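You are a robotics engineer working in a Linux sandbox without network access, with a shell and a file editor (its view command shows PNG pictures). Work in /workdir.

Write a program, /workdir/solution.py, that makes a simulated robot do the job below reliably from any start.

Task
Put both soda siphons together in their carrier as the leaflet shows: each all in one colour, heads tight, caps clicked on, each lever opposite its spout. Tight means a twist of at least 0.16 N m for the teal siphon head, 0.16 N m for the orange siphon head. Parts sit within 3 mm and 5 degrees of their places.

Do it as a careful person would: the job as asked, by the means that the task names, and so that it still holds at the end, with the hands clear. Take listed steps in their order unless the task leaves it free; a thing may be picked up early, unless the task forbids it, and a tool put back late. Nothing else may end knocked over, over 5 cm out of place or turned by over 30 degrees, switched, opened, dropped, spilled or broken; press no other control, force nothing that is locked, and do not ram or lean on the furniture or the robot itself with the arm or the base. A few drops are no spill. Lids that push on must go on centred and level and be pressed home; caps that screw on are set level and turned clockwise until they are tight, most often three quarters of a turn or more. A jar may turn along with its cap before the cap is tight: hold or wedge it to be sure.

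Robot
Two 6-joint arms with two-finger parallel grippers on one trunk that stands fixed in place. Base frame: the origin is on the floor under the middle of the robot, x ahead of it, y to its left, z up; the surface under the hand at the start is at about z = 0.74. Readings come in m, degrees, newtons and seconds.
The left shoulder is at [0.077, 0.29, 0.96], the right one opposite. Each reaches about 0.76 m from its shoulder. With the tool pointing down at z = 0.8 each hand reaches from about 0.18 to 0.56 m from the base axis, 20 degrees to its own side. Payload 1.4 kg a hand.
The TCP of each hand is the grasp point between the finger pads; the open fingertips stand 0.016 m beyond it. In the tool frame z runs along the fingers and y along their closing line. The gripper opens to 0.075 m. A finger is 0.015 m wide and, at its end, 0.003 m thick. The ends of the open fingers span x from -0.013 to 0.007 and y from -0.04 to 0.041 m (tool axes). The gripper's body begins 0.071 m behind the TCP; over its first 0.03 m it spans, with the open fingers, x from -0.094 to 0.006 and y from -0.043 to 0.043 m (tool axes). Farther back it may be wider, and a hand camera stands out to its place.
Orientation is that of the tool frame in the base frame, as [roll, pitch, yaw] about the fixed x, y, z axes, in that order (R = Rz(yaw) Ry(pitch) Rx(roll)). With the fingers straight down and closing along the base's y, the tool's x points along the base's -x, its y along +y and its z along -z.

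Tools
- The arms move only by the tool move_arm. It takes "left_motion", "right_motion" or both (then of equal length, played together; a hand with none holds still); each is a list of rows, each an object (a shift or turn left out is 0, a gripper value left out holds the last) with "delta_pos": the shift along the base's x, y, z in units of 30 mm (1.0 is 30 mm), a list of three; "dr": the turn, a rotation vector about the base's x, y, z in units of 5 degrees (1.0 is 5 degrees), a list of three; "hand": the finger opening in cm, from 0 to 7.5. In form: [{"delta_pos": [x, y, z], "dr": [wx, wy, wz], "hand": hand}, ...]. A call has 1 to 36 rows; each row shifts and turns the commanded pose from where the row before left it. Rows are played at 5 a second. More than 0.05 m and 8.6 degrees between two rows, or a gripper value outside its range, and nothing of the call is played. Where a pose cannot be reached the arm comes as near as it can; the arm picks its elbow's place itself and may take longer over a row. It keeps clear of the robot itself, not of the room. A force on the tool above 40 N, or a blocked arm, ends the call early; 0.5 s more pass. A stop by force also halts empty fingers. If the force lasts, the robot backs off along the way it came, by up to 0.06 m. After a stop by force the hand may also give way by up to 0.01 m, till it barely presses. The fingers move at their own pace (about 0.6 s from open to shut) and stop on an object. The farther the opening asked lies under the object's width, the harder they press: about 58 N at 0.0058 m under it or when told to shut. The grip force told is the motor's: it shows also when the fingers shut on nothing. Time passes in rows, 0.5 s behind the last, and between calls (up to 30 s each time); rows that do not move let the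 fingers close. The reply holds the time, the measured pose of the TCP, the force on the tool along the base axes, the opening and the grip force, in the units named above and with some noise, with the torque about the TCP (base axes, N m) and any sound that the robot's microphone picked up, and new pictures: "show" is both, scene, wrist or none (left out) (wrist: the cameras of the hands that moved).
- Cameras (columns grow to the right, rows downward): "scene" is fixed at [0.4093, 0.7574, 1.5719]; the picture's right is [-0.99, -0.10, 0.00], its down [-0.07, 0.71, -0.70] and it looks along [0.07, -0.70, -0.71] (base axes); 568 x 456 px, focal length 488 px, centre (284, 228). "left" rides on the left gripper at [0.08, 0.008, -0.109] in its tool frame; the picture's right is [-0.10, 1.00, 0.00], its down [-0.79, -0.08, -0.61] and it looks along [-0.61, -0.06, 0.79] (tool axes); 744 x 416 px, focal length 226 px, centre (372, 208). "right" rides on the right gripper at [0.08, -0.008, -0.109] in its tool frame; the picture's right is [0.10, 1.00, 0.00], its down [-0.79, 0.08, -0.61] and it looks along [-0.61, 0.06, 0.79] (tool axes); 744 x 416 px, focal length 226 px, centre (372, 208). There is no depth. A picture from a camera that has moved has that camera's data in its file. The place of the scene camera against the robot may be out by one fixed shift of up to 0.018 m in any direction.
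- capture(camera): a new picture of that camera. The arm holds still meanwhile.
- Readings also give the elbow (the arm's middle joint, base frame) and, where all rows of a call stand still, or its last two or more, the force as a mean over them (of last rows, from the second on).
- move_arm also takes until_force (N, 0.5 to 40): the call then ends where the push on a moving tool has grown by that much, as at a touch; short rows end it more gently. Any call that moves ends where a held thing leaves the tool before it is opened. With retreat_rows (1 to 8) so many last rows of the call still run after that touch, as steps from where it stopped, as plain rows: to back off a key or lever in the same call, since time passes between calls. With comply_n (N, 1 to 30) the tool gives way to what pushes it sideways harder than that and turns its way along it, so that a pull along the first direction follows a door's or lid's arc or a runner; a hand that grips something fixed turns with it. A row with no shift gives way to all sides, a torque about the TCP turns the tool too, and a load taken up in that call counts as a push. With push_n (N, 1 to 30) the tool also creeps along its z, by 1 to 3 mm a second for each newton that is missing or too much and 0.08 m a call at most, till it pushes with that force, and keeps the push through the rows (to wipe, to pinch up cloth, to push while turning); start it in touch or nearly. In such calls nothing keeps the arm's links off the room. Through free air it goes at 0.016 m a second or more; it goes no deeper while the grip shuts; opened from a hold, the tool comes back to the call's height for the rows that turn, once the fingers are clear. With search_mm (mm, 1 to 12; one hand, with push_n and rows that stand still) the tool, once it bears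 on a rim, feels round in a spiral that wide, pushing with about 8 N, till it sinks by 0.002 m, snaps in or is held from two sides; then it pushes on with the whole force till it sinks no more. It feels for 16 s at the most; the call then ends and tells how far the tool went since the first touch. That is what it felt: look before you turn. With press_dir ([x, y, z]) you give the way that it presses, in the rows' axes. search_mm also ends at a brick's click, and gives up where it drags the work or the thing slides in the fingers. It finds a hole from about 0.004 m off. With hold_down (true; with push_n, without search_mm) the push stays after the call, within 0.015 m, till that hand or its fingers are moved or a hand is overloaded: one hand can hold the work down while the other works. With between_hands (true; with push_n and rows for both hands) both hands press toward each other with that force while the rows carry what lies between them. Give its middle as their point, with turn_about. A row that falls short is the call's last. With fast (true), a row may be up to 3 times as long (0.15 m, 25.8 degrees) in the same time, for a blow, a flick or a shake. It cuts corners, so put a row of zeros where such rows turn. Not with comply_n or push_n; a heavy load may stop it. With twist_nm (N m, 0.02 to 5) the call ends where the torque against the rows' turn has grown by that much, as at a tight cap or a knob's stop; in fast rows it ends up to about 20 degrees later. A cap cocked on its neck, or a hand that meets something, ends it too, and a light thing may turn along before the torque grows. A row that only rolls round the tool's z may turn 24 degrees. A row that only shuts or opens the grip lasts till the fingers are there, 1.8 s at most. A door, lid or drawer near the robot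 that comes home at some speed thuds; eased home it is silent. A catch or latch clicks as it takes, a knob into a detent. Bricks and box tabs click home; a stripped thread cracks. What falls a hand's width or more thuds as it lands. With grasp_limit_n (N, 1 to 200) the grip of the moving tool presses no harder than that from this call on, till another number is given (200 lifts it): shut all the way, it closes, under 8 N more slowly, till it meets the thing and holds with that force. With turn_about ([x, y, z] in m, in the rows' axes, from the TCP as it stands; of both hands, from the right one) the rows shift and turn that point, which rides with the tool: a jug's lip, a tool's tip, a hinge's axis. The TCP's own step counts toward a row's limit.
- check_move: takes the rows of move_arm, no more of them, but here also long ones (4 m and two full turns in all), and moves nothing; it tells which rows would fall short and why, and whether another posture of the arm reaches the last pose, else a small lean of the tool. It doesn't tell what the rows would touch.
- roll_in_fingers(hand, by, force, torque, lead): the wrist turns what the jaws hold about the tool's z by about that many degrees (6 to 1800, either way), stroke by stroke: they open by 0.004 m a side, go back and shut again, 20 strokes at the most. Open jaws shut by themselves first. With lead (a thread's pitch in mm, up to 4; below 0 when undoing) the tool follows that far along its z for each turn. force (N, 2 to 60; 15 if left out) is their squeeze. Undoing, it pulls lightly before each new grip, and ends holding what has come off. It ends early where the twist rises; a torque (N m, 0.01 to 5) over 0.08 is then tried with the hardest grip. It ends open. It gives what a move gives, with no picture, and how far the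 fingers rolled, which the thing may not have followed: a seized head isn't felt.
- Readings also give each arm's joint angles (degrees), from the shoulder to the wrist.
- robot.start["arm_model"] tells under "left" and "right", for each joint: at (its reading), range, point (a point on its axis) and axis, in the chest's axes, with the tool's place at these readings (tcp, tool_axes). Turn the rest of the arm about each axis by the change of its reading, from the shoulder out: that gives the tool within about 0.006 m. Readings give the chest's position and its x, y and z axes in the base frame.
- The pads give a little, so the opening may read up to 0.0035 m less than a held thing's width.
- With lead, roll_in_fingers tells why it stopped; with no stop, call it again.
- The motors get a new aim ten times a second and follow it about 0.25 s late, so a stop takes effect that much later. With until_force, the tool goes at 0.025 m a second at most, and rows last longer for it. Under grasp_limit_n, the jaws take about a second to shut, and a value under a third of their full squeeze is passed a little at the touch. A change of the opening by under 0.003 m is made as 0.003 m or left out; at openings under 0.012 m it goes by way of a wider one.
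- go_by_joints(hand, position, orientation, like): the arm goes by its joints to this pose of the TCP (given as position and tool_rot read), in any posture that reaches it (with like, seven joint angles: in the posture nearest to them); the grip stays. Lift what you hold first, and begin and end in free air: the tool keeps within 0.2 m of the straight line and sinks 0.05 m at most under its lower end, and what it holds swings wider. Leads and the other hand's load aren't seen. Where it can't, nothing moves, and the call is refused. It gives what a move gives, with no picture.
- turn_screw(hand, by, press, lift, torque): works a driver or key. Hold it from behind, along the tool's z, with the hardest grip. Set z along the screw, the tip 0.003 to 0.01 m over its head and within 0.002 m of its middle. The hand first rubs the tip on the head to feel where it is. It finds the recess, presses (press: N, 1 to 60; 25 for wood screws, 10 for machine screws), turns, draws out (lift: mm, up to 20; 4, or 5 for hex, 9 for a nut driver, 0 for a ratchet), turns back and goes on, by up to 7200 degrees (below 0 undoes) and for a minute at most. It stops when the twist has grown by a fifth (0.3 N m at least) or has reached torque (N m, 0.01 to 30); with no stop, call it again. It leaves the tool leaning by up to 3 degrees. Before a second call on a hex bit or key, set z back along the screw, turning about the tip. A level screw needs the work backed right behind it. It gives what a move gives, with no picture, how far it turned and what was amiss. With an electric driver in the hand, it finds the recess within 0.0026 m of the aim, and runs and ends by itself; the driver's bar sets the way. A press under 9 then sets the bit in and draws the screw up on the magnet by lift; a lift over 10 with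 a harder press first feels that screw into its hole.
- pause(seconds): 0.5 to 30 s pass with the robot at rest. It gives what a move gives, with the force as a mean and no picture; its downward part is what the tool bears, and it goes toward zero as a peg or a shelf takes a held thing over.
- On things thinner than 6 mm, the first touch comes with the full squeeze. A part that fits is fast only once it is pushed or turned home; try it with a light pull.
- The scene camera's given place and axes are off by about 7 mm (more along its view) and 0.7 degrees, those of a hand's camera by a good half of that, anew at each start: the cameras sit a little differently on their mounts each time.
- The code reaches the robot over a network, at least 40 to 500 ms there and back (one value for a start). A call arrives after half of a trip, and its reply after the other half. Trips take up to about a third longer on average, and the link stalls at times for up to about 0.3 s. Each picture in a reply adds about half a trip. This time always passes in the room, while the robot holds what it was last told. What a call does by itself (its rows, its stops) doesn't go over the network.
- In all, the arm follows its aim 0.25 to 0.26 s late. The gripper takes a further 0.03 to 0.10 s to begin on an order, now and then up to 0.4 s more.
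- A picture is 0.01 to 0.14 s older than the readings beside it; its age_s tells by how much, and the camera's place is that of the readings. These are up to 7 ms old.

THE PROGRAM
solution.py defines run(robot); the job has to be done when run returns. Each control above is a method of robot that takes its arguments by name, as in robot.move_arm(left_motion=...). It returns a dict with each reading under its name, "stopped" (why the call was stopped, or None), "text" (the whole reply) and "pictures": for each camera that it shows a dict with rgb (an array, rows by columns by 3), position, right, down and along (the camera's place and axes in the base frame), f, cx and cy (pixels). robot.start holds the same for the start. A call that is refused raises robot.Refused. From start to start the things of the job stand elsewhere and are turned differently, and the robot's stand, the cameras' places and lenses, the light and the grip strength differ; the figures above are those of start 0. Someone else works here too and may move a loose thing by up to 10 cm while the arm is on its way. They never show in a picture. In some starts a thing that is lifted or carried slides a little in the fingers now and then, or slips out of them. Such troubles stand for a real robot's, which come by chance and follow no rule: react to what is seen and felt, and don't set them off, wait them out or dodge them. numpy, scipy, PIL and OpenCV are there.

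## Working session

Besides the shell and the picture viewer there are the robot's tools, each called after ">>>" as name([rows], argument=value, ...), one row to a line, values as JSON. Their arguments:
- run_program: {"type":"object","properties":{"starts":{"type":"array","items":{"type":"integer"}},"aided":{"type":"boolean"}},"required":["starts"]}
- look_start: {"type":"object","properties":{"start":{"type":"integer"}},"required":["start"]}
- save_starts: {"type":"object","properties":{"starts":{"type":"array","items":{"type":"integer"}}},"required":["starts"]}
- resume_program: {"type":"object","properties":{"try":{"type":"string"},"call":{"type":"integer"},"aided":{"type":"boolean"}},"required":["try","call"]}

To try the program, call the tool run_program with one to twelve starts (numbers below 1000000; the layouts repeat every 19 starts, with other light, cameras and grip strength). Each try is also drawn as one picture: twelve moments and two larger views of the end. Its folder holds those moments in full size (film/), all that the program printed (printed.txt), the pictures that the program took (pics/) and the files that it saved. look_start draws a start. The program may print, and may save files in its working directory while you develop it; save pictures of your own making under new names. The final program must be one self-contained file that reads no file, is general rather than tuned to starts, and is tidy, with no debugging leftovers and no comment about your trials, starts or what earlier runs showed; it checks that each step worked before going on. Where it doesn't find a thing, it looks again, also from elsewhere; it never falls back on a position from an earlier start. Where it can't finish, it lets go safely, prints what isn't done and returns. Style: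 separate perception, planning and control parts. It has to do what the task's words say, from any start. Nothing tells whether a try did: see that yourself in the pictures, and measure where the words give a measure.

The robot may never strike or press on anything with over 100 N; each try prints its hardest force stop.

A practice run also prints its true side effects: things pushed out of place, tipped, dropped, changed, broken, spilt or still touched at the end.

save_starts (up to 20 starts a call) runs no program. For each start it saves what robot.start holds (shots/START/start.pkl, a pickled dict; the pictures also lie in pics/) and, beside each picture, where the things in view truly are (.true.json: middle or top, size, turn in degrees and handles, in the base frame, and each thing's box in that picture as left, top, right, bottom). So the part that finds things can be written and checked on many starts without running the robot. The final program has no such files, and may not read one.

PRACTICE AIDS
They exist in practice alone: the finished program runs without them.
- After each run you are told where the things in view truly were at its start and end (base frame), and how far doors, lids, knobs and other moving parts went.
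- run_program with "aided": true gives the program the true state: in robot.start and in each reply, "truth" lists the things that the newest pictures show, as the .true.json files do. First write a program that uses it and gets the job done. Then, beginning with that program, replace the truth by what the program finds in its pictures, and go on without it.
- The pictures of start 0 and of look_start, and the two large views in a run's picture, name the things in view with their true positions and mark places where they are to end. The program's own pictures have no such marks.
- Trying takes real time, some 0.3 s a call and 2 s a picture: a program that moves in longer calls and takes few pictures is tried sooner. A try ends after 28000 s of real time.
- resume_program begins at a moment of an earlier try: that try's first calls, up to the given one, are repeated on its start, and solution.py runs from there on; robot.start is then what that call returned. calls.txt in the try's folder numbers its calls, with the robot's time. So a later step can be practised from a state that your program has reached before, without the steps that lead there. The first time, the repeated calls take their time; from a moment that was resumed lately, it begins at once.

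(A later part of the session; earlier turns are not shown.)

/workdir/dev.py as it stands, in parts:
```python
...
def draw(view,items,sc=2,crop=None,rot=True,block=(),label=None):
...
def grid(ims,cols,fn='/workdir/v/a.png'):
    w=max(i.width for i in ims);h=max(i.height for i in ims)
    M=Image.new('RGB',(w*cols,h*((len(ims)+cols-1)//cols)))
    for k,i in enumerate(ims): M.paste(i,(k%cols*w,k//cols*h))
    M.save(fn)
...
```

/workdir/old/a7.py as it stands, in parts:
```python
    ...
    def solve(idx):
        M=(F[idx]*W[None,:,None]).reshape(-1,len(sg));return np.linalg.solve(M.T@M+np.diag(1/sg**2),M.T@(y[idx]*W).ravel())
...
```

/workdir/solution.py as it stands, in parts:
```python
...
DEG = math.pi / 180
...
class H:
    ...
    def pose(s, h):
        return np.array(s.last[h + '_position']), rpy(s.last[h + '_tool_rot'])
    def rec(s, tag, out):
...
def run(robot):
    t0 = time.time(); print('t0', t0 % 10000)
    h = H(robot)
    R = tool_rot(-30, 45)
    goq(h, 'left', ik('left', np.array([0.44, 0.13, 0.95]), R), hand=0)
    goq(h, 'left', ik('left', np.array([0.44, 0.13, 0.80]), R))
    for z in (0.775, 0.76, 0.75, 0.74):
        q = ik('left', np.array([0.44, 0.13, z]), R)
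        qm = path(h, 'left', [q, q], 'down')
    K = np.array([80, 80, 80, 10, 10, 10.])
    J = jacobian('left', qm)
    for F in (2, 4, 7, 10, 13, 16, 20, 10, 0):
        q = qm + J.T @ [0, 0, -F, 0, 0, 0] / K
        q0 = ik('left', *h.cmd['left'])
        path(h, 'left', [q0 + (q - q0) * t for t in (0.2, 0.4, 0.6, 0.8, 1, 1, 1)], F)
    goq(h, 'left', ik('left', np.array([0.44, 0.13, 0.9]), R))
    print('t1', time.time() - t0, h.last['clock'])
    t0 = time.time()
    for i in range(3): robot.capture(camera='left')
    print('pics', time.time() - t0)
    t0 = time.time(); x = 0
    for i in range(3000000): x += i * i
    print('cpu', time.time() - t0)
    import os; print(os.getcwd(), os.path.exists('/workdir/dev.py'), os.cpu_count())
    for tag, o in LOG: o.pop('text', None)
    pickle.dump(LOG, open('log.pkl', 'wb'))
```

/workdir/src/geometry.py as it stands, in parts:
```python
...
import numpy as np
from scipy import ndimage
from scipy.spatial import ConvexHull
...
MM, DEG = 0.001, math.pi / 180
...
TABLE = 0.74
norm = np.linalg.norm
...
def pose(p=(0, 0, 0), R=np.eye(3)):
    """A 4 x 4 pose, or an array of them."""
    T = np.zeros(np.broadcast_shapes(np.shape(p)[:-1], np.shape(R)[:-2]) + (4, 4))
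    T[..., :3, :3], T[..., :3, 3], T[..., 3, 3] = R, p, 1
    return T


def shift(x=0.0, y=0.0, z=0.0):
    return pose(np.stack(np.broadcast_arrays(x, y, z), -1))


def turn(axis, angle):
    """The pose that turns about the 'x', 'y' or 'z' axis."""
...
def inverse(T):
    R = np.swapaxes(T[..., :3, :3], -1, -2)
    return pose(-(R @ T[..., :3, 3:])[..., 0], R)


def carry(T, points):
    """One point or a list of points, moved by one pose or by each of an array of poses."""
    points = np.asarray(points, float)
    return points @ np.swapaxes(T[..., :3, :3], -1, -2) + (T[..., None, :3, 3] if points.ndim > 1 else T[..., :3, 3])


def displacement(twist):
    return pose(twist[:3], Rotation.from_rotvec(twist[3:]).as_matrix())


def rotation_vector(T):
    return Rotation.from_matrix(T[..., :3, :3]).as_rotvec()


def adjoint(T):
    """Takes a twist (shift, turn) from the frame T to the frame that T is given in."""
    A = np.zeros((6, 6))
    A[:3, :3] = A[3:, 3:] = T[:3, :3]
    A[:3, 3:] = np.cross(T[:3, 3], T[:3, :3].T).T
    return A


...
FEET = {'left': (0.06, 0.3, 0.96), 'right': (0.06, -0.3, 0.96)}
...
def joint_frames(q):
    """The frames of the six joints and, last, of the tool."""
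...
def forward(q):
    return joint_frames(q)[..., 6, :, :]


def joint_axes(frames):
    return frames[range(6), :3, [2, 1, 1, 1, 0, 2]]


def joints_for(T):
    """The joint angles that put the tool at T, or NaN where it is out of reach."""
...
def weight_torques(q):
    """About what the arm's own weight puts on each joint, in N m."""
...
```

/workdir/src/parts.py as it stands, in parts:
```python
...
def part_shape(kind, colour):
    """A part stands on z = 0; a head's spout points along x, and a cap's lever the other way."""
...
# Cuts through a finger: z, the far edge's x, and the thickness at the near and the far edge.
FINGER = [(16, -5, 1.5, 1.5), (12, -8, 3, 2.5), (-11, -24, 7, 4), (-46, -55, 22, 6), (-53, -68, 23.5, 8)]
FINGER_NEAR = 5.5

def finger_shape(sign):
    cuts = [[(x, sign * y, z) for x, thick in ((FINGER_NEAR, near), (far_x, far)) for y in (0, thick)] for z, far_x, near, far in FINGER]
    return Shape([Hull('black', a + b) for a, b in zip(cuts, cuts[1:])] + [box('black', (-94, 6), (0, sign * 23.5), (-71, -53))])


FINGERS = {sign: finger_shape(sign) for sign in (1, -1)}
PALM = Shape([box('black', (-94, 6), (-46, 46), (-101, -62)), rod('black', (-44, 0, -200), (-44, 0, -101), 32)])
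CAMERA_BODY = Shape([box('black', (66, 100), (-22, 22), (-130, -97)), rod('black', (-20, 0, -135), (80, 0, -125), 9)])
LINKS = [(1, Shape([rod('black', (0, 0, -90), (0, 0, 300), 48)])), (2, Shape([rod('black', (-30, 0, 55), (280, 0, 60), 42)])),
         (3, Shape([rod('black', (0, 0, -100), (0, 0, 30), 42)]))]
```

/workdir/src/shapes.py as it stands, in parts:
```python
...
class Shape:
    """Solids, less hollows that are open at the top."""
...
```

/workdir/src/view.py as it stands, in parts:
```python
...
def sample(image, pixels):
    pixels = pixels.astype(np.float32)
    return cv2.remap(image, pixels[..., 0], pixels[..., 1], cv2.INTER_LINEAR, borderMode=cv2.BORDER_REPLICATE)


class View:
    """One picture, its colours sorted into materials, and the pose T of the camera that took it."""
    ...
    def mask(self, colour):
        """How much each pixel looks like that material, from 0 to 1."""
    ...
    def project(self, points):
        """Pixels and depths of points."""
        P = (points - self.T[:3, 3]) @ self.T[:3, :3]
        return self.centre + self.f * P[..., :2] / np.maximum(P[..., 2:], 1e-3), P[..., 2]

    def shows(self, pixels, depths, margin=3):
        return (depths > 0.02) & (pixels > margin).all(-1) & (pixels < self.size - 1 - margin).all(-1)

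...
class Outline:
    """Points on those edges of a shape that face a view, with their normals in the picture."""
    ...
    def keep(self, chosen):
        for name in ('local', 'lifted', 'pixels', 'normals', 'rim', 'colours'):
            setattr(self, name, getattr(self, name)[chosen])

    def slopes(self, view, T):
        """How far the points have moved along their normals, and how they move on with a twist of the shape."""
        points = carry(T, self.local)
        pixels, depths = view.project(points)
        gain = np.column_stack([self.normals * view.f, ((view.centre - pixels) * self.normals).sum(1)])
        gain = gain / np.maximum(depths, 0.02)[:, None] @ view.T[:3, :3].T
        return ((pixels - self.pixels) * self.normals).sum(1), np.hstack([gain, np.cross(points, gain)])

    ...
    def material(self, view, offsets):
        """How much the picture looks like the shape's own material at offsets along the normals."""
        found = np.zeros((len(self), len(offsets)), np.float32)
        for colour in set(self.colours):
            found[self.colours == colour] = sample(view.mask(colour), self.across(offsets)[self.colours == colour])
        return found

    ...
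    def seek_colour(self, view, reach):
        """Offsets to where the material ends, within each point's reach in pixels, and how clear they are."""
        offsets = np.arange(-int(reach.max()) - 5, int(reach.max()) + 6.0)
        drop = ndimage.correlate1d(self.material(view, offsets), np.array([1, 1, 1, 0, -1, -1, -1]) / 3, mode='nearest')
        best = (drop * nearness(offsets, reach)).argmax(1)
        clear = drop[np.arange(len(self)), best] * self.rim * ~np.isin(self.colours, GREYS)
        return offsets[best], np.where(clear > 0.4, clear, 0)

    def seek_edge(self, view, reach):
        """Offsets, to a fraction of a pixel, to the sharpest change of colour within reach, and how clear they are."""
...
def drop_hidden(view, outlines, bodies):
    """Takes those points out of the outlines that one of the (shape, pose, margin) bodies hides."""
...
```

```bash
cd /workdir && cat > fitshape.py <<'E'
exec(open('/workdir/dev.py').read())
from scipy.spatial import cKDTree
def fit_shape(build,theta,sig,obs,stages=(4,2.5,2,1.5),names=None):
    """obs: dicts(view, parts=[(key,local T)], T, prior(6 sig, local axes), group, block, keep). build(theta)->{key:shape}"""
    theta=np.array(theta,float);t0=theta.copy();n=len(theta)
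    groups=sorted({o['group'] for o in obs});G={g:np.zeros(6) for g in groups}
    for si,reach in enumerate(stages):
        S=build(theta);SP=[build(theta+np.eye(n)[k]*0.3) for k in range(n)] if si>0 else []
        rows=[]
        for o in obs:
            v=o['view'];B=o['T']@displacement(G[o['group']])
            items=[(S[k],B@L) for k,L in o['parts']]
            ols=[Outline(v,s,T,260) for s,T in items]
            drop_hidden(v,ols,[(s,T,0) for s,T in items]+o.get('block',[]))
            for (k,L),(s,T),ol in zip(o['parts'],items,ols):
                if 'keep' in o: ol.keep(o['keep'](ol))
                if len(ol)<4: continue
                off,w=(ol.seek_colour if reach>5 else ol.seek_edge)(v,np.full(len(ol),reach))
                _,A=ol.slopes(v,T);D=np.zeros((len(ol),n))
                for j,sp in enumerate(SP):
                    o2=Outline(v,sp[k],T,900)
                    d,i=cKDTree(np.c_[o2.local*1000,o2.normals*3]).query(np.c_[ol.local*1000,ol.normals*3])
                    D[:,j]=((o2.pixels[i]-ol.pixels)*o2.normals[i]).sum(1)/0.3*(d<2.5)
                D[abs(D)<0.03]=0;D=D.clip(-6,6)
                rows.append((groups.index(o['group']),A@adjoint(B),D,off,w,o['prior']))
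        N=n+6*len(groups);x=np.zeros(N)
        for it in range(5):
            H=np.zeros((N,N));g=np.zeros(N);H[range(n),range(n)]=1/np.array(sig)**2;g[:n]=(t0-theta)/np.array(sig)**2;done=set();res=[]
            for gi,A,D,off,w,pr in rows:
                idx=np.r_[0:n,n+6*gi:n+6*gi+6];M=np.c_[D,A];r=off-M@x[idx];ww=w/(1+(r/(reach/3))**2)**2/0.6**2
                H[np.ix_(idx,idx)]+=M.T@(M*ww[:,None]);g[idx]+=M.T@(ww*off);res.append(r[w>0])
                if gi not in done:
                    done.add(gi);k=idx[n:];H[k,k]+=1/np.array(pr)**2;g[k]-=G[groups[gi]]/np.array(pr)**2
            x=np.linalg.solve(H+np.eye(N)*1e-9,g)
        theta+=x[:n]
        for gi,gg in enumerate(groups): G[gg]+=x[n+6*gi:n+6*gi+6]
        print('reach',reach,'res',np.median(abs(np.concatenate(res))).round(3),theta)
    print('sd',np.sqrt(np.diag(np.linalg.inv(H+np.eye(N)*1e-9))[:n]))
    return theta,G
def toolT(o,s): return pose(o[s+'_position'],Rotation.from_euler('xyz',o[s+'_tool_rot'],degrees=True).as_matrix())
E
cat > t1.py <<'E'
exec(open('/workdir/fitshape.py').read())
obs=[]
def add(o,s,g):
    v=View(o['pictures'][s]);T=toolT(o,s);gap=o[s+'_finger_gap'];C=v.T
    v.T=shift(z=5)@inverse(C)@C
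    obs.append(dict(view=v,T=v.T.copy(),parts=[(k,inverse(C)@T@shift(y=k*gap/2)) for k in(1,-1)],prior=[4e-3]*3+[.4*DEG]*3,group=g,keep=lambda ol:ol.rim&(ol.local[:,2]>-0.044)))
for st in range(19):
    o=pickle.load(open(f'shots/{st}/start.pkl','rb'))
    for s in('left','right'): add(o,s,(st,s))
L=pickle.load(open('runs/005_start19/log.pkl','rb'))
for tag,o in L[:12]:
    if 'left_position' in o:
        for s in o['pictures']:
            if s!='scene': add(o,s,(19,s));print(s,o[s+'_finger_gap'],end=';')
def build(t):
    global FINGER,FINGER_NEAR
    FINGER=[(t[0],t[1],t[2],t[2]),(12,t[3],t[4],t[4]),(-11,t[5],t[6],4),(-46,t[7],t[8],6),(-53,-68,23.5,8)];FINGER_NEAR=t[9]
    return {k:finger_shape(k) for k in(1,-1)}
th,G=fit_shape(build,[16,-5,1.5,-8,3,-24,7,-55,22,5.5],[.3,2,1,2,1,2,2,3,3,1],obs,(14,10,6,3,2,1.5))
g=np.array(list(G.values()))*np.r_[[1000]*3,[1/DEG]*3];print(g.mean(0),g.std(0))
S=build(th)
grid([draw(o['view'],[(S[k],o['T']@displacement(G[o['group']])@L) for k,L in o['parts']],2,(170,150,590,360)) for o in obs[:4]+obs[-4:]],2)
E
time python3 t1.py
```

```text
left 0.075;left 0.06;left 0.04;left 0.02;left 0.0;left 0.0747;reach 14 res 0.494 [ 16.   -5.    1.5  -8.    3.  -24.    7.  -55.   22.    5.5]
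reach 10 res 0.348 [ 15.81  -3.76   1.91  -8.7    2.92 -24.43   7.1  -49.17  21.71   6.33]
reach 6 res 0.08 [ 15.73  -3.76   2.02  -8.83   2.84 -24.18   7.02 -49.21  21.66   6.46]
reach 3 res 0.131 [ 16.02  -4.25   2.15  -9.72   3.04 -26.05   7.05 -49.37  21.58   6.53]
reach 2 res 0.114 [ 16.09  -4.38   2.17  -9.96   3.02 -26.23   7.05 -49.62  21.61   6.35]
reach 1.5 res 0.107 [ 16.06  -4.38   2.18  -9.96   3.01 -26.25   7.06 -49.7   21.65   6.31]
sd [0.16 0.55 0.13 0.46 0.06 0.44 0.08 0.44 0.11 0.44]
[-0.32  0.37 -1.77 -0.08  0.02 -0.07] [1.75 2.77 4.74 0.2  0.19 0.24]
real	0m12.415s
user	0m12.058s
sys	0m0.474s
```

View /workdir/v/a.png

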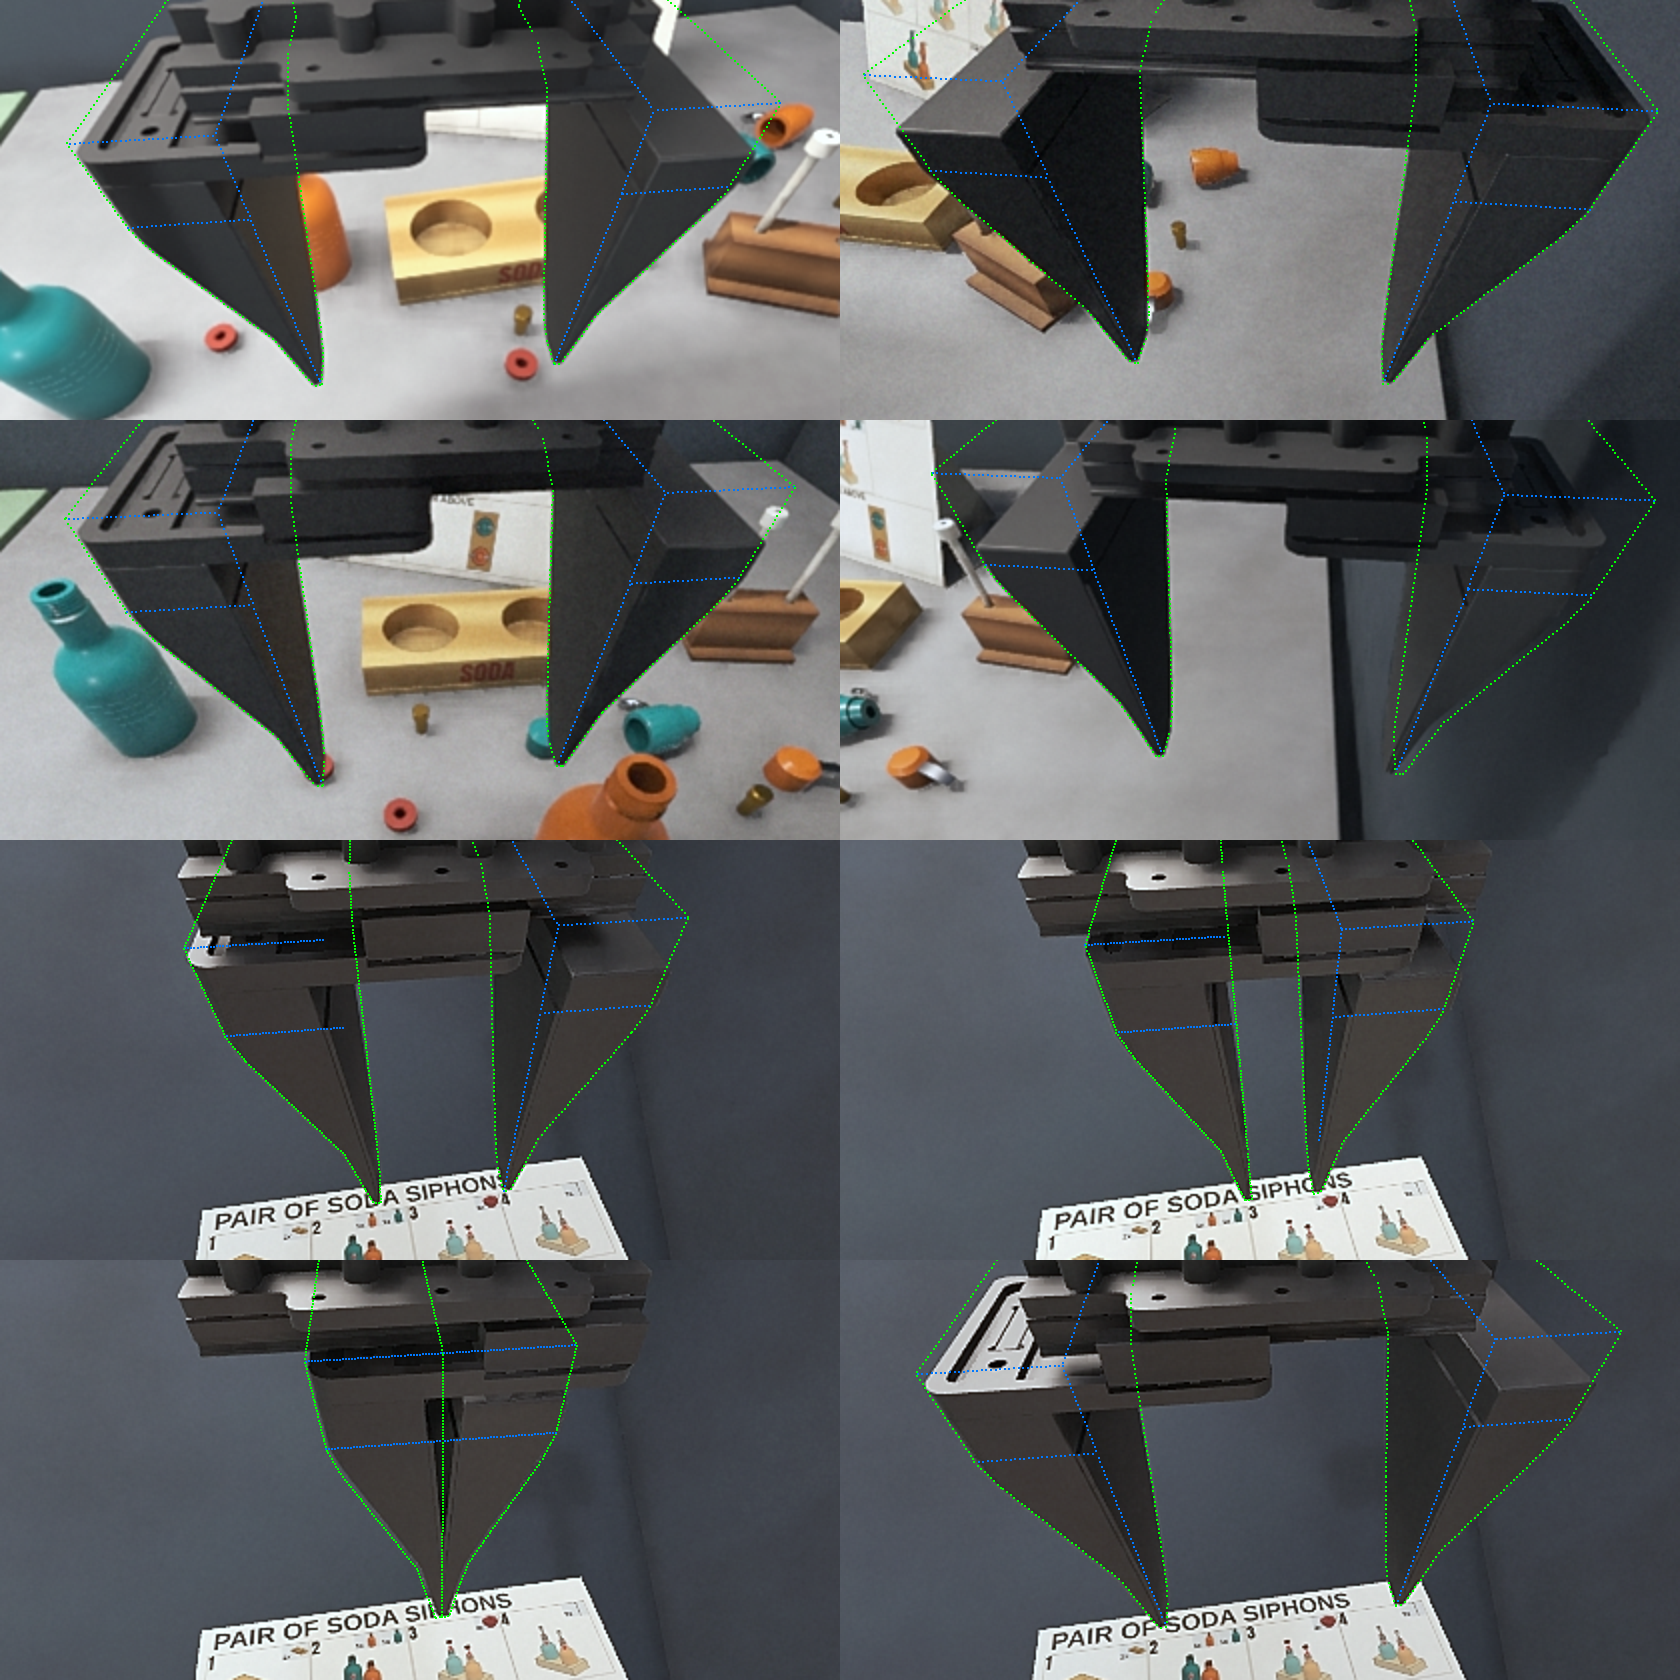

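```bash
cd /workdir && python3 - <<'E'
import re
s=open('src/parts.py').read()
s=s.replace("FINGER = [(16, -5, 1.5, 1.5), (12, -8, 3, 2.5), (-11, -24, 7, 4), (-46, -55, 22, 6), (-53, -68, 23.5, 8)]\nFINGER_NEAR = 5.5","FINGER = [(16, -4.4, 2.2, 2.2), (12, -9.7, 3, 3), (-11, -26, 7.05, 4), (-46, -50, 21.65, 6), (-53, -68, 23.5, 8)]\nFINGER_NEAR = 6.2")
s=s.replace("(-71, -53))])","(-68, -53))])")
open('src/parts.py','w').write(s)
E
cat > src/world.py <<'E'
# ======================================================================================
# Perception: the joint estimate
# ======================================================================================

class Belief:
    """Small corrections x to all frames and to the arms' readings, with their joint covariance P."""

    def __init__(self):
        self.x, self.P = np.zeros(0), np.zeros((0, 0))

    def add(self, spreads, means=0.0):
        slot = slice(len(self.x), len(self.x) + len(spreads))
        self.x, self.P = np.append(self.x, np.zeros(len(spreads)) + means), np.pad(self.P, (0, len(spreads)))
        self.P[slot, slot] = np.diag(np.square(spreads))
        return slot

    def weigh(self, prior, J, info, pull):
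        """One Gauss-Newton step from `prior` with evidence on J x. Returns the covariance that would follow."""
        PJ = self.P @ J.T
        gain = np.linalg.solve((np.eye(len(J)) + info @ J @ PJ).T, PJ.T).T
        self.x = prior + gain @ (pull + info @ J @ (self.x - prior))
        P = self.P - gain @ info @ PJ.T
        return (P + P.T) / 2

    def rewrite(self, slot, rows):
        """The corrections in a slot become the given mix of all the old ones."""
        self.P[slot] = rows @ self.P
        self.P[:, slot] = self.P @ rows.T


def six(shifts, turns):
    return np.r_[np.broadcast_to(shifts, 3), np.broadcast_to(turns, 3)]


class Frame:
    """A pose that is known only roughly, and rides on a parent frame or on the base."""

    def __init__(self, belief, local, spread, parent=None):
        self.belief, self.local, self.parent = belief, local, parent
        self.slot = belief.add(spread)

    @property
    def T(self):
        own = self.local @ displacement(self.belief.x[self.slot])
        return own if self.parent is None else self.parent.T @ own

    def jacobian(self):
        """The frame's twist in the base frame for each unit of the belief's corrections."""
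        J = np.zeros((6, len(self.belief.x))) if self.parent is None else self.parent.jacobian()
        J[:, self.slot] += adjoint(self.T)
        return J

    def rides_on(self, other):
        return self.parent is not None and (self.parent is other or self.parent.rides_on(other))


class Thing(Frame):
    """A part or fixture. Its play is how it can shift and turn unseen, along the base's axes."""
    SLIDES, LOOSE, FIXED = six((MM, MM, 0), (0, 0, 1.5 * DEG)), six(MM, 2 * DEG), six(0.1 * MM, 0.2 * DEG)

    def __init__(self, belief, kind, colour):
        super().__init__(belief, np.eye(4), np.zeros(6))
        self.kind, self.colour, self.shape = kind, colour, part_shape(kind, colour)
        self.name = f'{colour} {kind}'
        self.found, self.play = False, self.SLIDES

    @property
    def middle(self):
        return carry(self.T, self.shape.middle)

    def put(self, T, parent=None):
        """Gives the thing a new mean pose and parent; what is known of its error stays."""
        self.parent, self.local = parent, T if parent is None else inverse(parent.T) @ T
        self.belief.x[self.slot] = 0

    def attach(self, parent, play):
        """From now on the thing rides on another frame, or on the base."""
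        J = self.jacobian() - (0 if parent is None else parent.jacobian())
        self.put(self.T, parent)
        self.belief.rewrite(self.slot, adjoint(inverse(self.T)) @ J)
        self.play = play

    def reset(self, T, spread, play, parent=None):
        """Starts afresh with the thing at T."""
        self.put(T, parent)
        self.belief.rewrite(self.slot, np.zeros((6, len(self.belief.x))))
        self.loosen(spread)
        self.found, self.play = True, play

    def loosen(self, spread, pivot=None):
        A = adjoint(inverse(self.T) @ pose(self.middle if pivot is None else pivot))
        self.belief.P[self.slot, self.slot] += (A * np.square(spread)) @ A.T

    def expect(self, T, spread, frame=None):
        """Takes as evidence that the thing's origin lies at T, a pose that rides on `frame`."""
        J = adjoint(pose(-T[:3, 3])) @ (self.jacobian() - (0 if frame is None else frame.jacobian()))
        miss = np.r_[T[:3, 3] - self.T[:3, 3], rotation_vector(T @ inverse(self.T))]
        info = np.diag(1 / np.square(spread))
        self.belief.P = self.belief.weigh(self.belief.x, J, info, info @ miss)

    def doubt(self, frame=None, point=None):
        """The spread of the thing's pose against a frame, along the base's axes."""
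        J = self.jacobian() - (0 if frame is None else frame.jacobian())
        J = adjoint(pose(-(self.middle if point is None else point))) @ J
        return np.sqrt(abs(((J @ self.belief.P) * J).sum(1)))


class Hand(Frame):
    """Where a tool truly is: the readings, with offsets, give and backlash in the joints, and some wobble."""
    WOBBLE, BACKLASH = six(0.5 * MM, 0.1 * DEG), 0.15 * DEG
    # For each joint: a fixed offset, give under the arm's weight, slack taken up by weight, and by the last move.
    TYPICAL = np.array([[0, 0, 0, 0, 0, 0], [0, .05, .1, .2, .3, 0], [0, 0, 0, 0, .08, .16], [-.14, -.06, -.02, -.02, -.06, -.06]]) * DEG
    SPREADS = np.array([[1, 1, 1.5, 2.5, 2.5, 2.5], [0, .03, .08, .2, .3, 0], [0, 0, 0, .1, .05, .05], [.05] * 6]) * DEG

    def __init__(self, belief, side, reply):
        self.side, self.name = side, f'{side} hand'
        self.foot = Frame(belief, pose(FEET[side]), six(8 * MM, DEG))
        self.errors = belief.add(self.SPREADS.ravel(), self.TYPICAL.ravel())
        self.belief, self.parent, self.slot = belief, self.foot, belief.add(self.WOBBLE)
        self.gap, self.last_way = reply[f'{side}_finger_gap'], np.zeros(6)
        self.take(self.joints_in(reply))
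        mount = inverse(pose(FEET[side]) @ forward(self.reading)) @ View(reply['pictures'][side]).T
        self.camera = Frame(belief, mount, six((3 * MM, 3 * MM, 5 * MM), 0.4 * DEG), self)
        self.fingers = [Finger(self, sign) for sign in FINGERS]

    def joints_in(self, reply):
        R = Rotation.from_euler('xyz', reply[f'{self.side}_tool_rot'], degrees=True).as_matrix()
        return joints_for(pose(np.subtract(reply[f'{self.side}_position'], FEET[self.side]), R))

    def causes_at(self, q):
        torques = weight_torques(q)
        return np.array([np.ones(6), torques, np.tanh(torques / 0.05), self.last_way])

    def take(self, reading):
        self.reading, self.causes = reading, self.causes_at(reading)

    def offsets(self, causes):
        return (causes * self.belief.x[self.errors].reshape(4, 6)).sum(0)

    def follow(self, reply, path=None):
        """Takes in new readings, after a move along `path` or after holding still."""
        self.gap, reading = reply[f'{self.side}_finger_gap'], self.joints_in(reply)
        travel = abs(reading - self.reading).max()
        if path is None and travel < 0.2 * DEG or not np.isfinite(travel):
            return
        q = self.reading
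        for later in [] if path is None else path:
            later = np.where(abs(later - reading) > DEG, later, q)
            self.last_way, q = np.clip(self.last_way + (later - q) / self.BACKLASH, -1, 1), later
        self.last_way = np.clip(self.last_way + (reading - q) / self.BACKLASH, -1, 1)
        self.take(reading)
        self.forget_wobble(0.96 * math.exp(-travel / (8 * DEG)))

    def forget_wobble(self, kept, size=1.0):
        self.belief.x[self.slot] *= kept
        self.belief.rewrite(self.slot, kept * np.eye(len(self.belief.x))[self.slot])
        self.belief.P[self.slot, self.slot] += (1 - kept ** 2) * np.diag((size * self.WOBBLE) ** 2)

    @property
    def joints(self):
        return self.reading + self.offsets(self.causes)

    @property
    def local(self):
        return forward(self.joints)

    def joint_twists(self):
        """The tool's twist in the base frame for each joint's turn."""
        frames = self.foot.T @ joint_frames(self.joints)
        axes = joint_axes(frames)
        return np.hstack([np.cross(frames[:6, :3, 3], axes), axes]).T

    def jacobian(self):
        J = super().jacobian()
        J[:, self.errors] += np.tile(self.joint_twists(), 4) * self.causes.ravel()
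        return J

    def bodies(self):
        """The arm's own (shape, pose, margin), as it may hide things."""
        frames, T = self.foot.T @ joint_frames(self.joints), self.T
        return ([(finger.shape, finger.T, 1.5 * MM) for finger in self.fingers] + [(PALM, T, 3 * MM), (CAMERA_BODY, T, 3 * MM)]
                + [(shape, frames[joint], 8 * MM) for joint, shape in LINKS])


class Finger:
    """An empty finger, whose outline tells how the camera sits on the hand."""

    def __init__(self, hand, sign):
        self.hand, self.sign, self.shape, self.jacobian = hand, sign, FINGERS[sign], hand.jacobian

    @property
    def T(self):
        return self.hand.T @ shift(y=self.sign * self.hand.gap / 2)


class Sighting:
    """What one view tells of one thing."""
    POINT_NOISE, EDGE_BIAS, SHAPE_ERROR = 0.3, 0.2, six(0.12 * MM, 0.15 * DEG)

    def __init__(self, view, camera, thing):
        self.view, self.camera, self.thing = view, camera, thing
        self.outline = Outline(view, thing.shape, thing.T)
        if isinstance(thing, Finger):
            self.outline.keep(self.outline.rim & (self.outline.local[:, 2] > -0.044))

    def seek(self, P, narrowing):
        """Looks for the outline as far off as it may be. Returns the widest reach, in pixels."""
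        outline, T = self.outline, self.thing.T
        outline.pixels = self.view.project(carry(T, outline.local))[0]
        self.J = self.thing.jacobian() - self.camera.jacobian()
        slopes = outline.slopes(self.view, T)[1]
        spreads = np.sqrt(abs(((slopes @ (self.J @ P @ self.J.T)) * slopes).sum(1)))
        self.reach = np.clip(np.minimum(3 * spreads + 1, 18) * narrowing, 1.8, None)
        self.offsets, self.clear = outline.seek_edge(self.view, self.reach)
        wide = (self.reach > 5) & ~np.isin(outline.colours, GREYS)
        if wide.any():
            offsets, clear = outline.seek_colour(self.view, self.reach)
            self.offsets[wide], self.clear[wide] = offsets[wide], clear[wide]
        return self.reach.max()

    def evidence(self, sharpness):
        """Information on the thing's twist against the camera, and the pull on it, less what may be bias."""
        T = self.thing.T
        moved, slopes = self.outline.slopes(self.view, T)
        self.misses = self.offsets - moved
        weights = self.clear / (1 + (self.misses * sharpness / self.reach) ** 2) ** 2
        weights *= min(1, self.outline.spacing / 4) / (self.POINT_NOISE * np.maximum(1, self.reach / 3)) ** 2
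        A = np.column_stack([slopes, self.outline.rim])
        bias = np.diag([0] * 6 + [self.EDGE_BIAS])
        bias[:6, :6] = adjoint(pose(carry(T, self.outline.local.mean(0)))) * self.SHAPE_ERROR
        info, pull = A.T @ (A * weights[:, None]), A.T @ (weights * self.misses)
        lessen = np.linalg.inv(np.eye(7) + info @ bias @ bias.T)
        self.info, self.pull = (lessen @ info)[:6, :6], (lessen @ pull)[:6]
        return self.info, self.pull

    def judge(self):
        """How long the visible rim is, and how much of it has the right colour inside and an edge on it."""
        outline = self.outline
        main = outline.rim & (outline.colours != 'steel')
        self.length = main.sum() * outline.spacing
        inside = outline.material(self.view, np.array([-3.0, -2, -1])).max(1) > 0.4
        self.coloured = inside[main].mean() if main.any() else 0
        self.edged = ((self.clear > 0.1) & (abs(self.misses) < 0.8))[main].mean() if main.any() else 0


class World:
    """All that is believed about the things and the hands."""

    def __init__(self, reply):
        self.belief = belief = Belief()
        self.hands = {side: Hand(belief, side, reply) for side in FEET}
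        self.cameras = {side: hand.camera for side, hand in self.hands.items()}
        self.cameras['scene'] = Frame(belief, View(reply['pictures']['scene']).T, six(11 * MM, 0.6 * DEG))
        self.balances = {name: View(reply['pictures'][name]).balance for name in self.cameras}
        self.leaflet, self.carrier, self.stand = (Thing(belief, *pair) for pair in
                                                  (('leaflet', 'paper'), ('carrier', 'wood'), ('stand', 'brown')))
        self.bottles, self.heads, self.caps = ([Thing(belief, kind, colour) for colour in ('teal', 'orange')]
                                               for kind in ('bottle', 'head', 'cap'))
        self.seals, self.pins, self.tubes = ([Thing(belief, *pair) for _ in range(2)] for pair in
                                             (('seal', 'red'), ('pin', 'brass'), ('tube', 'white')))
        self.things = [self.leaflet, self.carrier, *self.bottles, self.stand, *self.tubes, *self.heads, *self.caps,
                       *self.seals, *self.pins]

    def known(self):
        return [thing for thing in self.things if thing.found]

    def view_of(self, name, picture):
        view = View(picture, self.balances[name])
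        view.name, view.T = name, self.cameras[name].T
        return view

    def robot_bodies(self, view):
        return [body for side, hand in self.hands.items() for body in hand.bodies()
                if side != view.name or body[0] in (PALM, *FINGERS.values())]

    def sightings(self, view, things):
        sightings = [Sighting(view, self.cameras[view.name], thing) for thing in things]
        bodies = [(thing.shape, thing.T, MM) for thing in self.known()] + self.robot_bodies(view)
        if any(isinstance(thing, Finger) for thing in things):
            bodies = [(shape, T, 0) for shape, T, _ in bodies]
        drop_hidden(view, [sighting.outline for sighting in sightings], bodies)
        return [sighting for sighting in sightings if len(sighting.outline) > 5]

    def fit(self, view, things, prior=None):
        """Moves the belief till the outlines of the things lie on the picture's edges."""
        belief, camera = self.belief, self.cameras[view.name]
        prior = belief.x.copy() if prior is None else prior
        narrowing, reach, sightings = 1.0, math.inf, []
        while reach > 1.8:
            view.T = camera.T
            if reach > 4:
                sightings = self.sightings(view, things)
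            if not sightings:
                return {}
            reach = max(sighting.seek(belief.P, narrowing) for sighting in sightings)
            narrowing *= 0.55
            J = np.vstack([sighting.J for sighting in sightings])
            for sharpness in (1.5, 2.5, 3):
                infos, pulls = zip(*(sighting.evidence(sharpness) for sighting in sightings))
                P = belief.weigh(prior, J, block_diag(*infos), np.concatenate(pulls))
                view.T = camera.T
        belief.P = P
        for sighting in sightings:
            sighting.judge()
        return {sighting.thing: sighting for sighting in sightings}

    def aim(self, view, things):
        """Fits a camera whose direction is still rough: first tries turns of it for the best overlap of colours."""
        camera, prior = self.cameras[view.name], self.belief.x.copy()
        steps = np.arange(-10, 10.1, 1.25) * DEG
        turns = np.array(list(itertools.product(steps, steps, steps[::4] * 0.8)))
        scores = np.zeros(len(turns))
        view.T = camera.T
        for thing in things:
            points = carry(thing.T, thing.shape.skin[::len(thing.shape.skin) // 60])
            seen = carry(pose(R=Rotation.from_rotvec(-turns).as_matrix()) @ inverse(view.T), points)
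            pixels = view.centre + view.f * seen[..., :2] / np.maximum(seen[..., 2:], 1e-3)
            blurred = cv2.GaussianBlur(view.mask(thing.colour), (0, 0), 2)
            scores += (sample(blurred, pixels) * view.shows(pixels, seen[..., 2])).sum(1)
        best = turns[np.argmax(scores - 0.03 * (norm(turns, axis=1) / DEG) ** 2)]
        info = np.eye(3) / (0.3 * DEG) ** 2
        self.belief.weigh(prior, camera.jacobian()[3:], info, info @ view.T[:3, :3] @ best)
        return self.fit(view, things, prior)
E
sed -i 's/^from scipy import ndimage/from scipy import ndimage\nfrom scipy.linalg import block_diag/' src/geometry.py
cat >> dev.py <<'E'
def truth_poses(tr):
    """kind,colour,T (approx for lying heads)"""
    out=[]
    for t in tr:
        n=t['name'].split();kind=n[-1];col=n[0] if n[0] in('teal','orange') else None
        c=np.array(t['centre']);yaw=t['yaw']*DEG
        if kind=='leaflet': T=pose([c[0],c[1],TABLE])@turn('z',yaw+math.pi/2)@shift(x=-0.0965)
        elif kind=='carrier': T=pose([c[0],c[1],TABLE])@turn('z',yaw+math.pi/2)
        elif kind=='cap': T=pose([c[0],c[1],TABLE])@turn('z',yaw+CAPYAW)@shift(x=0.015)
        elif kind=='head': T=pose(c)@turn('z',yaw+HEADYAW)@turn('y',math.pi/2)@turn('z',70*DEG)@shift(-0.0155,0,-0.028)
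        else: T=pose([c[0],c[1],t['foot_top_z'][0]])@turn('z',yaw)
        out.append((kind,col,T))
    return out
CAPYAW=-math.pi/2;HEADYAW=-math.pi/2
def seed(w,tr,sig=1.0):
    for kind,col,T in truth_poses(tr):
        t=next(t for t in w.things if t.kind==kind and not t.found and col in(None,t.colour))
        t.reset(T,Thing.SLIDES*sig*(6 if kind in('head','cap') else 1),Thing.SLIDES)
def show(w,v,sc=1,crop=None,label=None):
    return draw(v,[(t.shape,t.T) for t in w.known()],sc,crop,v.name!='scene',[(s,T) for s,T,m in w.robot_bodies(v)],label)
E
cat > t2.py <<'E'
exec(open('/workdir/dev.py').read())
L=pickle.load(open('runs/002_start0/log.pkl','rb'))
st=pickle.load(open('shots/0/start.pkl','rb'))
print([ (str(t)[:10],list(o.get('pictures',{})),'left_position' in o) for t,o in L])
w=World(st);seed(w,json.load(open('shots/0/pics/000_scene.true.json'))['things'])
ims=[]
for n in('scene','left','right'):
    v=w.view_of(n,st['pictures'][n]);t0=time.time()
    big=[w.carrier,w.stand,*w.bottles]
    if n!='scene':
        w.fit(v,w.hands[n].fingers)
    f=w.aim(v,big)
    print(n,time.time()-t0,[(t.name,round(s.length),round(s.coloured,2),round(s.edged,2)) for t,s in f.items()])
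    ims.append(show(w,v,1.2))
    if n=='scene': ims.append(draw(v,[(s,T) for s,T,m in w.robot_bodies(v)],1.2,None,False))
grid(ims,2)
E
python3 t2.py
```

```text
[('go', ['left'], True), ('go', ['scene', 'left'], True), ('cap', ['left'], False), ('go', ['left'], True), ('go', ['left'], True), ('go', ['left'], True), ('go', [], True), ('go', ['left'], True), ('go', ['left'], True), ('go', [], True), ('go', ['right'], True), ('go', ['right'], True), ('go', ['right'], True), ('go', ['right'], True), ('go', ['right'], True), ('go', ['scene', 'right'], True)]
scene 0.08701395988464355 [('wood carrier', 229, np.float64(1.0), np.float64(0.95)), ('brown stand', 78, np.float64(0.98), np.float64(0.87)), ('teal bottle', 172, np.float64(1.0), np.float64(0.96)), ('orange bottle', 159, np.float64(1.0), np.float64(0.99))]
left 0.12959933280944824 [('wood carrier', 161, np.float64(1.0), np.float64(1.0)), ('brown stand', 132, np.float64(1.0), np.float64(0.94)), ('teal bottle', 256, np.float64(1.0), np.float64(0.89)), ('orange bottle', 30, np.float64(1.0), np.float64(1.0))]
right 0.11687994003295898 [('wood carrier', 234, np.float64(1.0), np.float64(0.88)), ('brown stand', 41, np.float64(0.71), np.float64(0.52)), ('orange bottle', 243, np.float64(0.93), np.float64(0.83))]
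```

View /workdir/v/a.png

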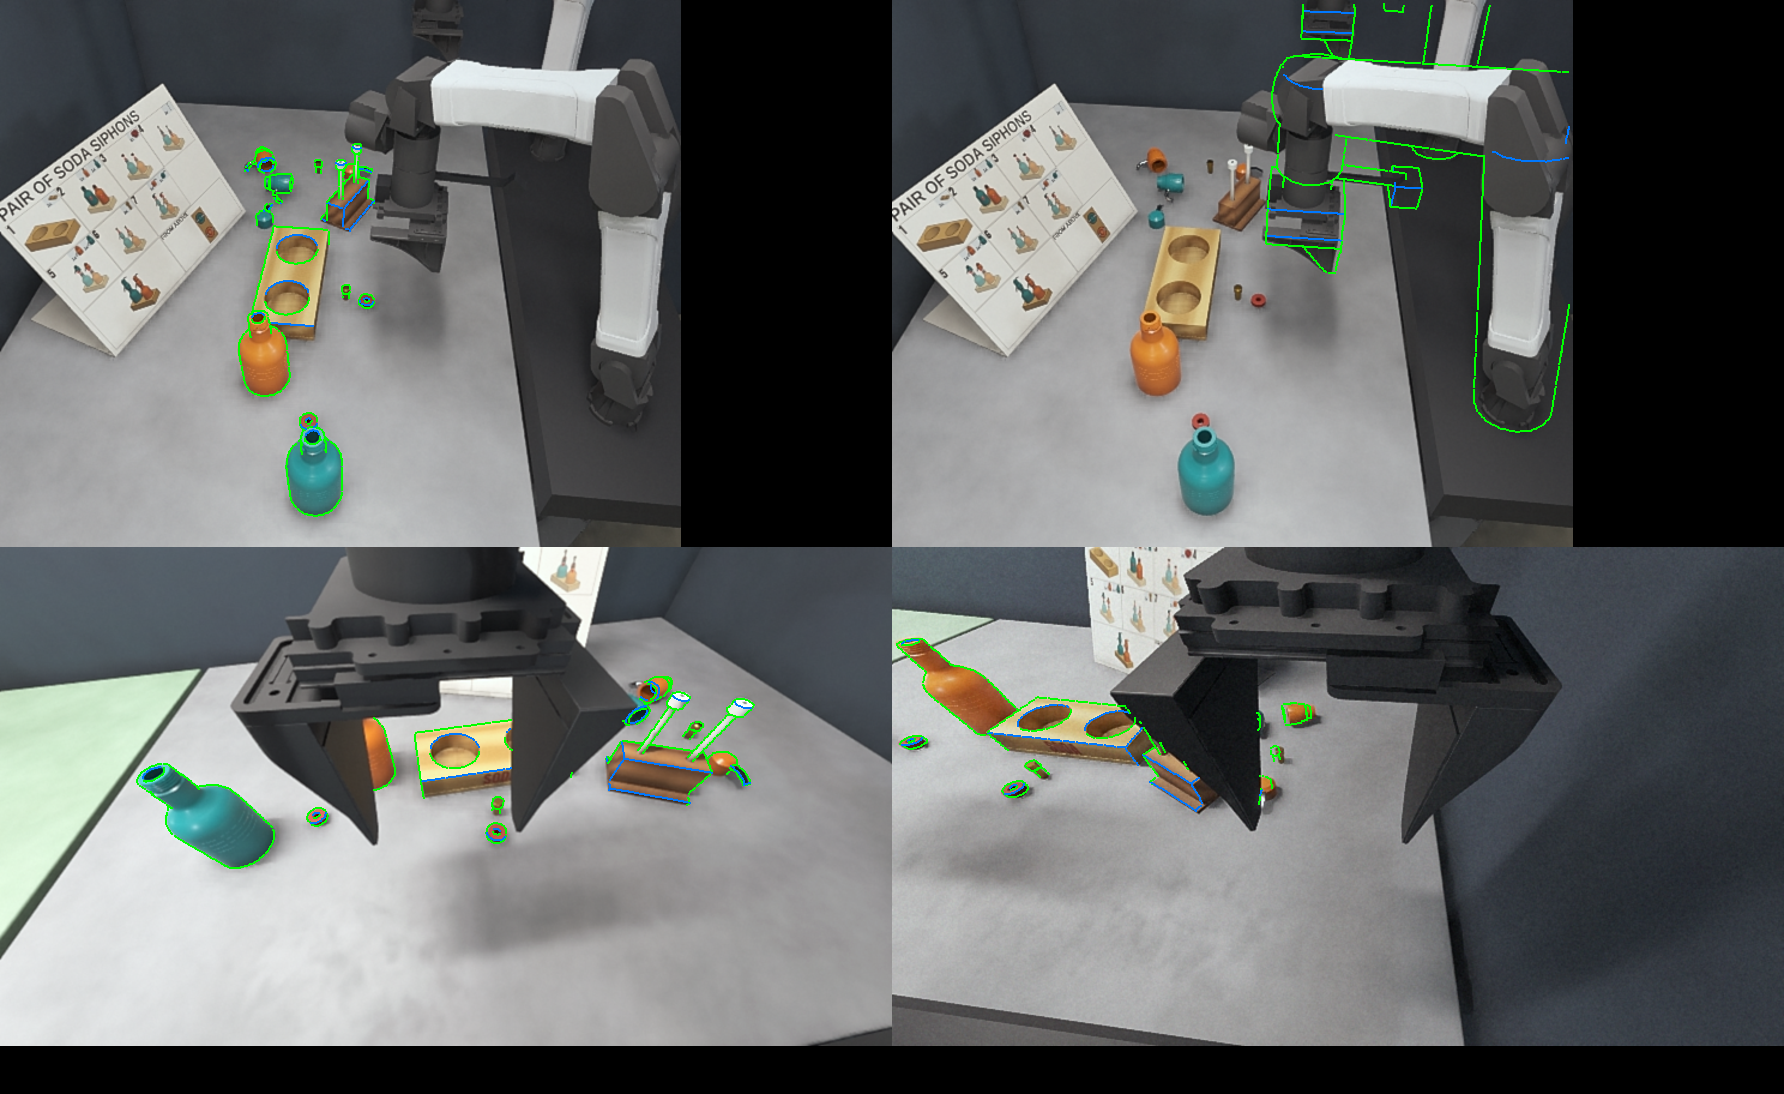

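```bash
cd /workdir && sed -i "s/turn('z',70\*DEG)/turn('z',-70*DEG)/" dev.py && python3 - <<'E'
s=open('/workdir/src/parts.py').read()
s=s.replace("(3, Shape([rod('black', (0, 0, -100), (0, 0, 30), 42)]))]","(3, Shape([rod('black', (0, 0, -100), (0, 0, 30), 40), rod('black', (0, 0, -74), (85, 0, -74), 34)]))]")
s=s.replace("rod('black', (-30, 0, 55), (280, 0, 60), 42)","rod('black', (-25, 0, 58), (245, 0, 60), 40)")
open('/workdir/src/parts.py','w').write(s)
E
cat > t3.py <<'E'
exec(open('/workdir/dev.py').read())
out=[]
for run,stn in (('002_start0',0),('004_start0',0),('004_start19',0)):
    L=pickle.load(open(f'runs/{run}/log.pkl','rb'))
    st=L[0][1] if run.startswith('004') else pickle.load(open('shots/0/start.pkl','rb'))
    w=World(st);seed(w,json.load(open('shots/0/pics/000_scene.true.json'))['things'],0.5)
    big=[w.carrier,w.stand,*w.bottles]
    for n in('scene','left','right'):
        v=w.view_of(n,st['pictures'][n])
        if n!='scene': w.fit(v,w.hands[n].fingers)
        w.aim(v,big)
    k=0;t0=time.time();E=[]
    for tag,o in L[1 if run.startswith('004') else 0:]:
        if 'left_position' in o:
            for h in w.hands.values(): h.follow(o)
        for n,p in o.get('pictures',{}).items():
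            v=w.view_of(n,p);T0=v.T
            f=w.fit(v,big+w.seals+w.pins+w.tubes);k+=1
            E.append([norm(v.T[:3,3]-T0[:3,3])*1000,norm(rotation_vector(v.T@inverse(T0)))/DEG,np.mean([s.edged for s in f.values() if s.length>20] or [0])])
            out.append((run,n,p,v.T,v.balance,[(s,T) for s,T in [(f_.shape,f_.T) for f_ in w.hands[n].fingers]] and [f_.T for f_ in w.hands[n].fingers]+[w.hands[n].T] if n!='scene' else None) if n!='scene' else (run,n,p,v.T,v.balance,None))
    print(run,(time.time()-t0)/k);print(np.array(E).T.round(1))
pickle.dump(out,open('views0.pkl','wb'))
E
python3 t3.py
```

```text
002_start0 0.06442148983478546
[[ 2.3  0.3  0.   0.   7.4  2.7  1.   4.7  6.2 17.   0.7  5.6  0.   2.4  0.3  2.4]
 [ 0.5  0.   0.   0.   0.2  0.1  0.   0.2  0.6  0.9  0.   0.4  0.   0.3  0.   0.3]
 [ 0.9  0.9  0.   0.   0.1  0.7  0.   0.9  0.9  0.9  0.   1.   0.   0.1  0.9  0.8]]Traceback (most recent call last):
  File "/workdir/t3.py", line 6, in <module>
    w=World(st);seed(w,json.load(open('shots/0/pics/000_scene.true.json'))['things'],0.5)
  File "/workdir/src/world.py", line 251, in __init__
    self.hands = {side: Hand(belief, side, reply) for side in FEET}
                        ~~~~^^^^^^^^^^^^^^^^^^^^^
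  File "/workdir/src/world.py", line 122, in __init__
    mount = inverse(pose(FEET[side]) @ forward(self.reading)) @ View(reply['pictures'][side]).T
                                                                     ~~~~~~~~~~~~~~~~~^^^^^^
KeyError: 'left'
```

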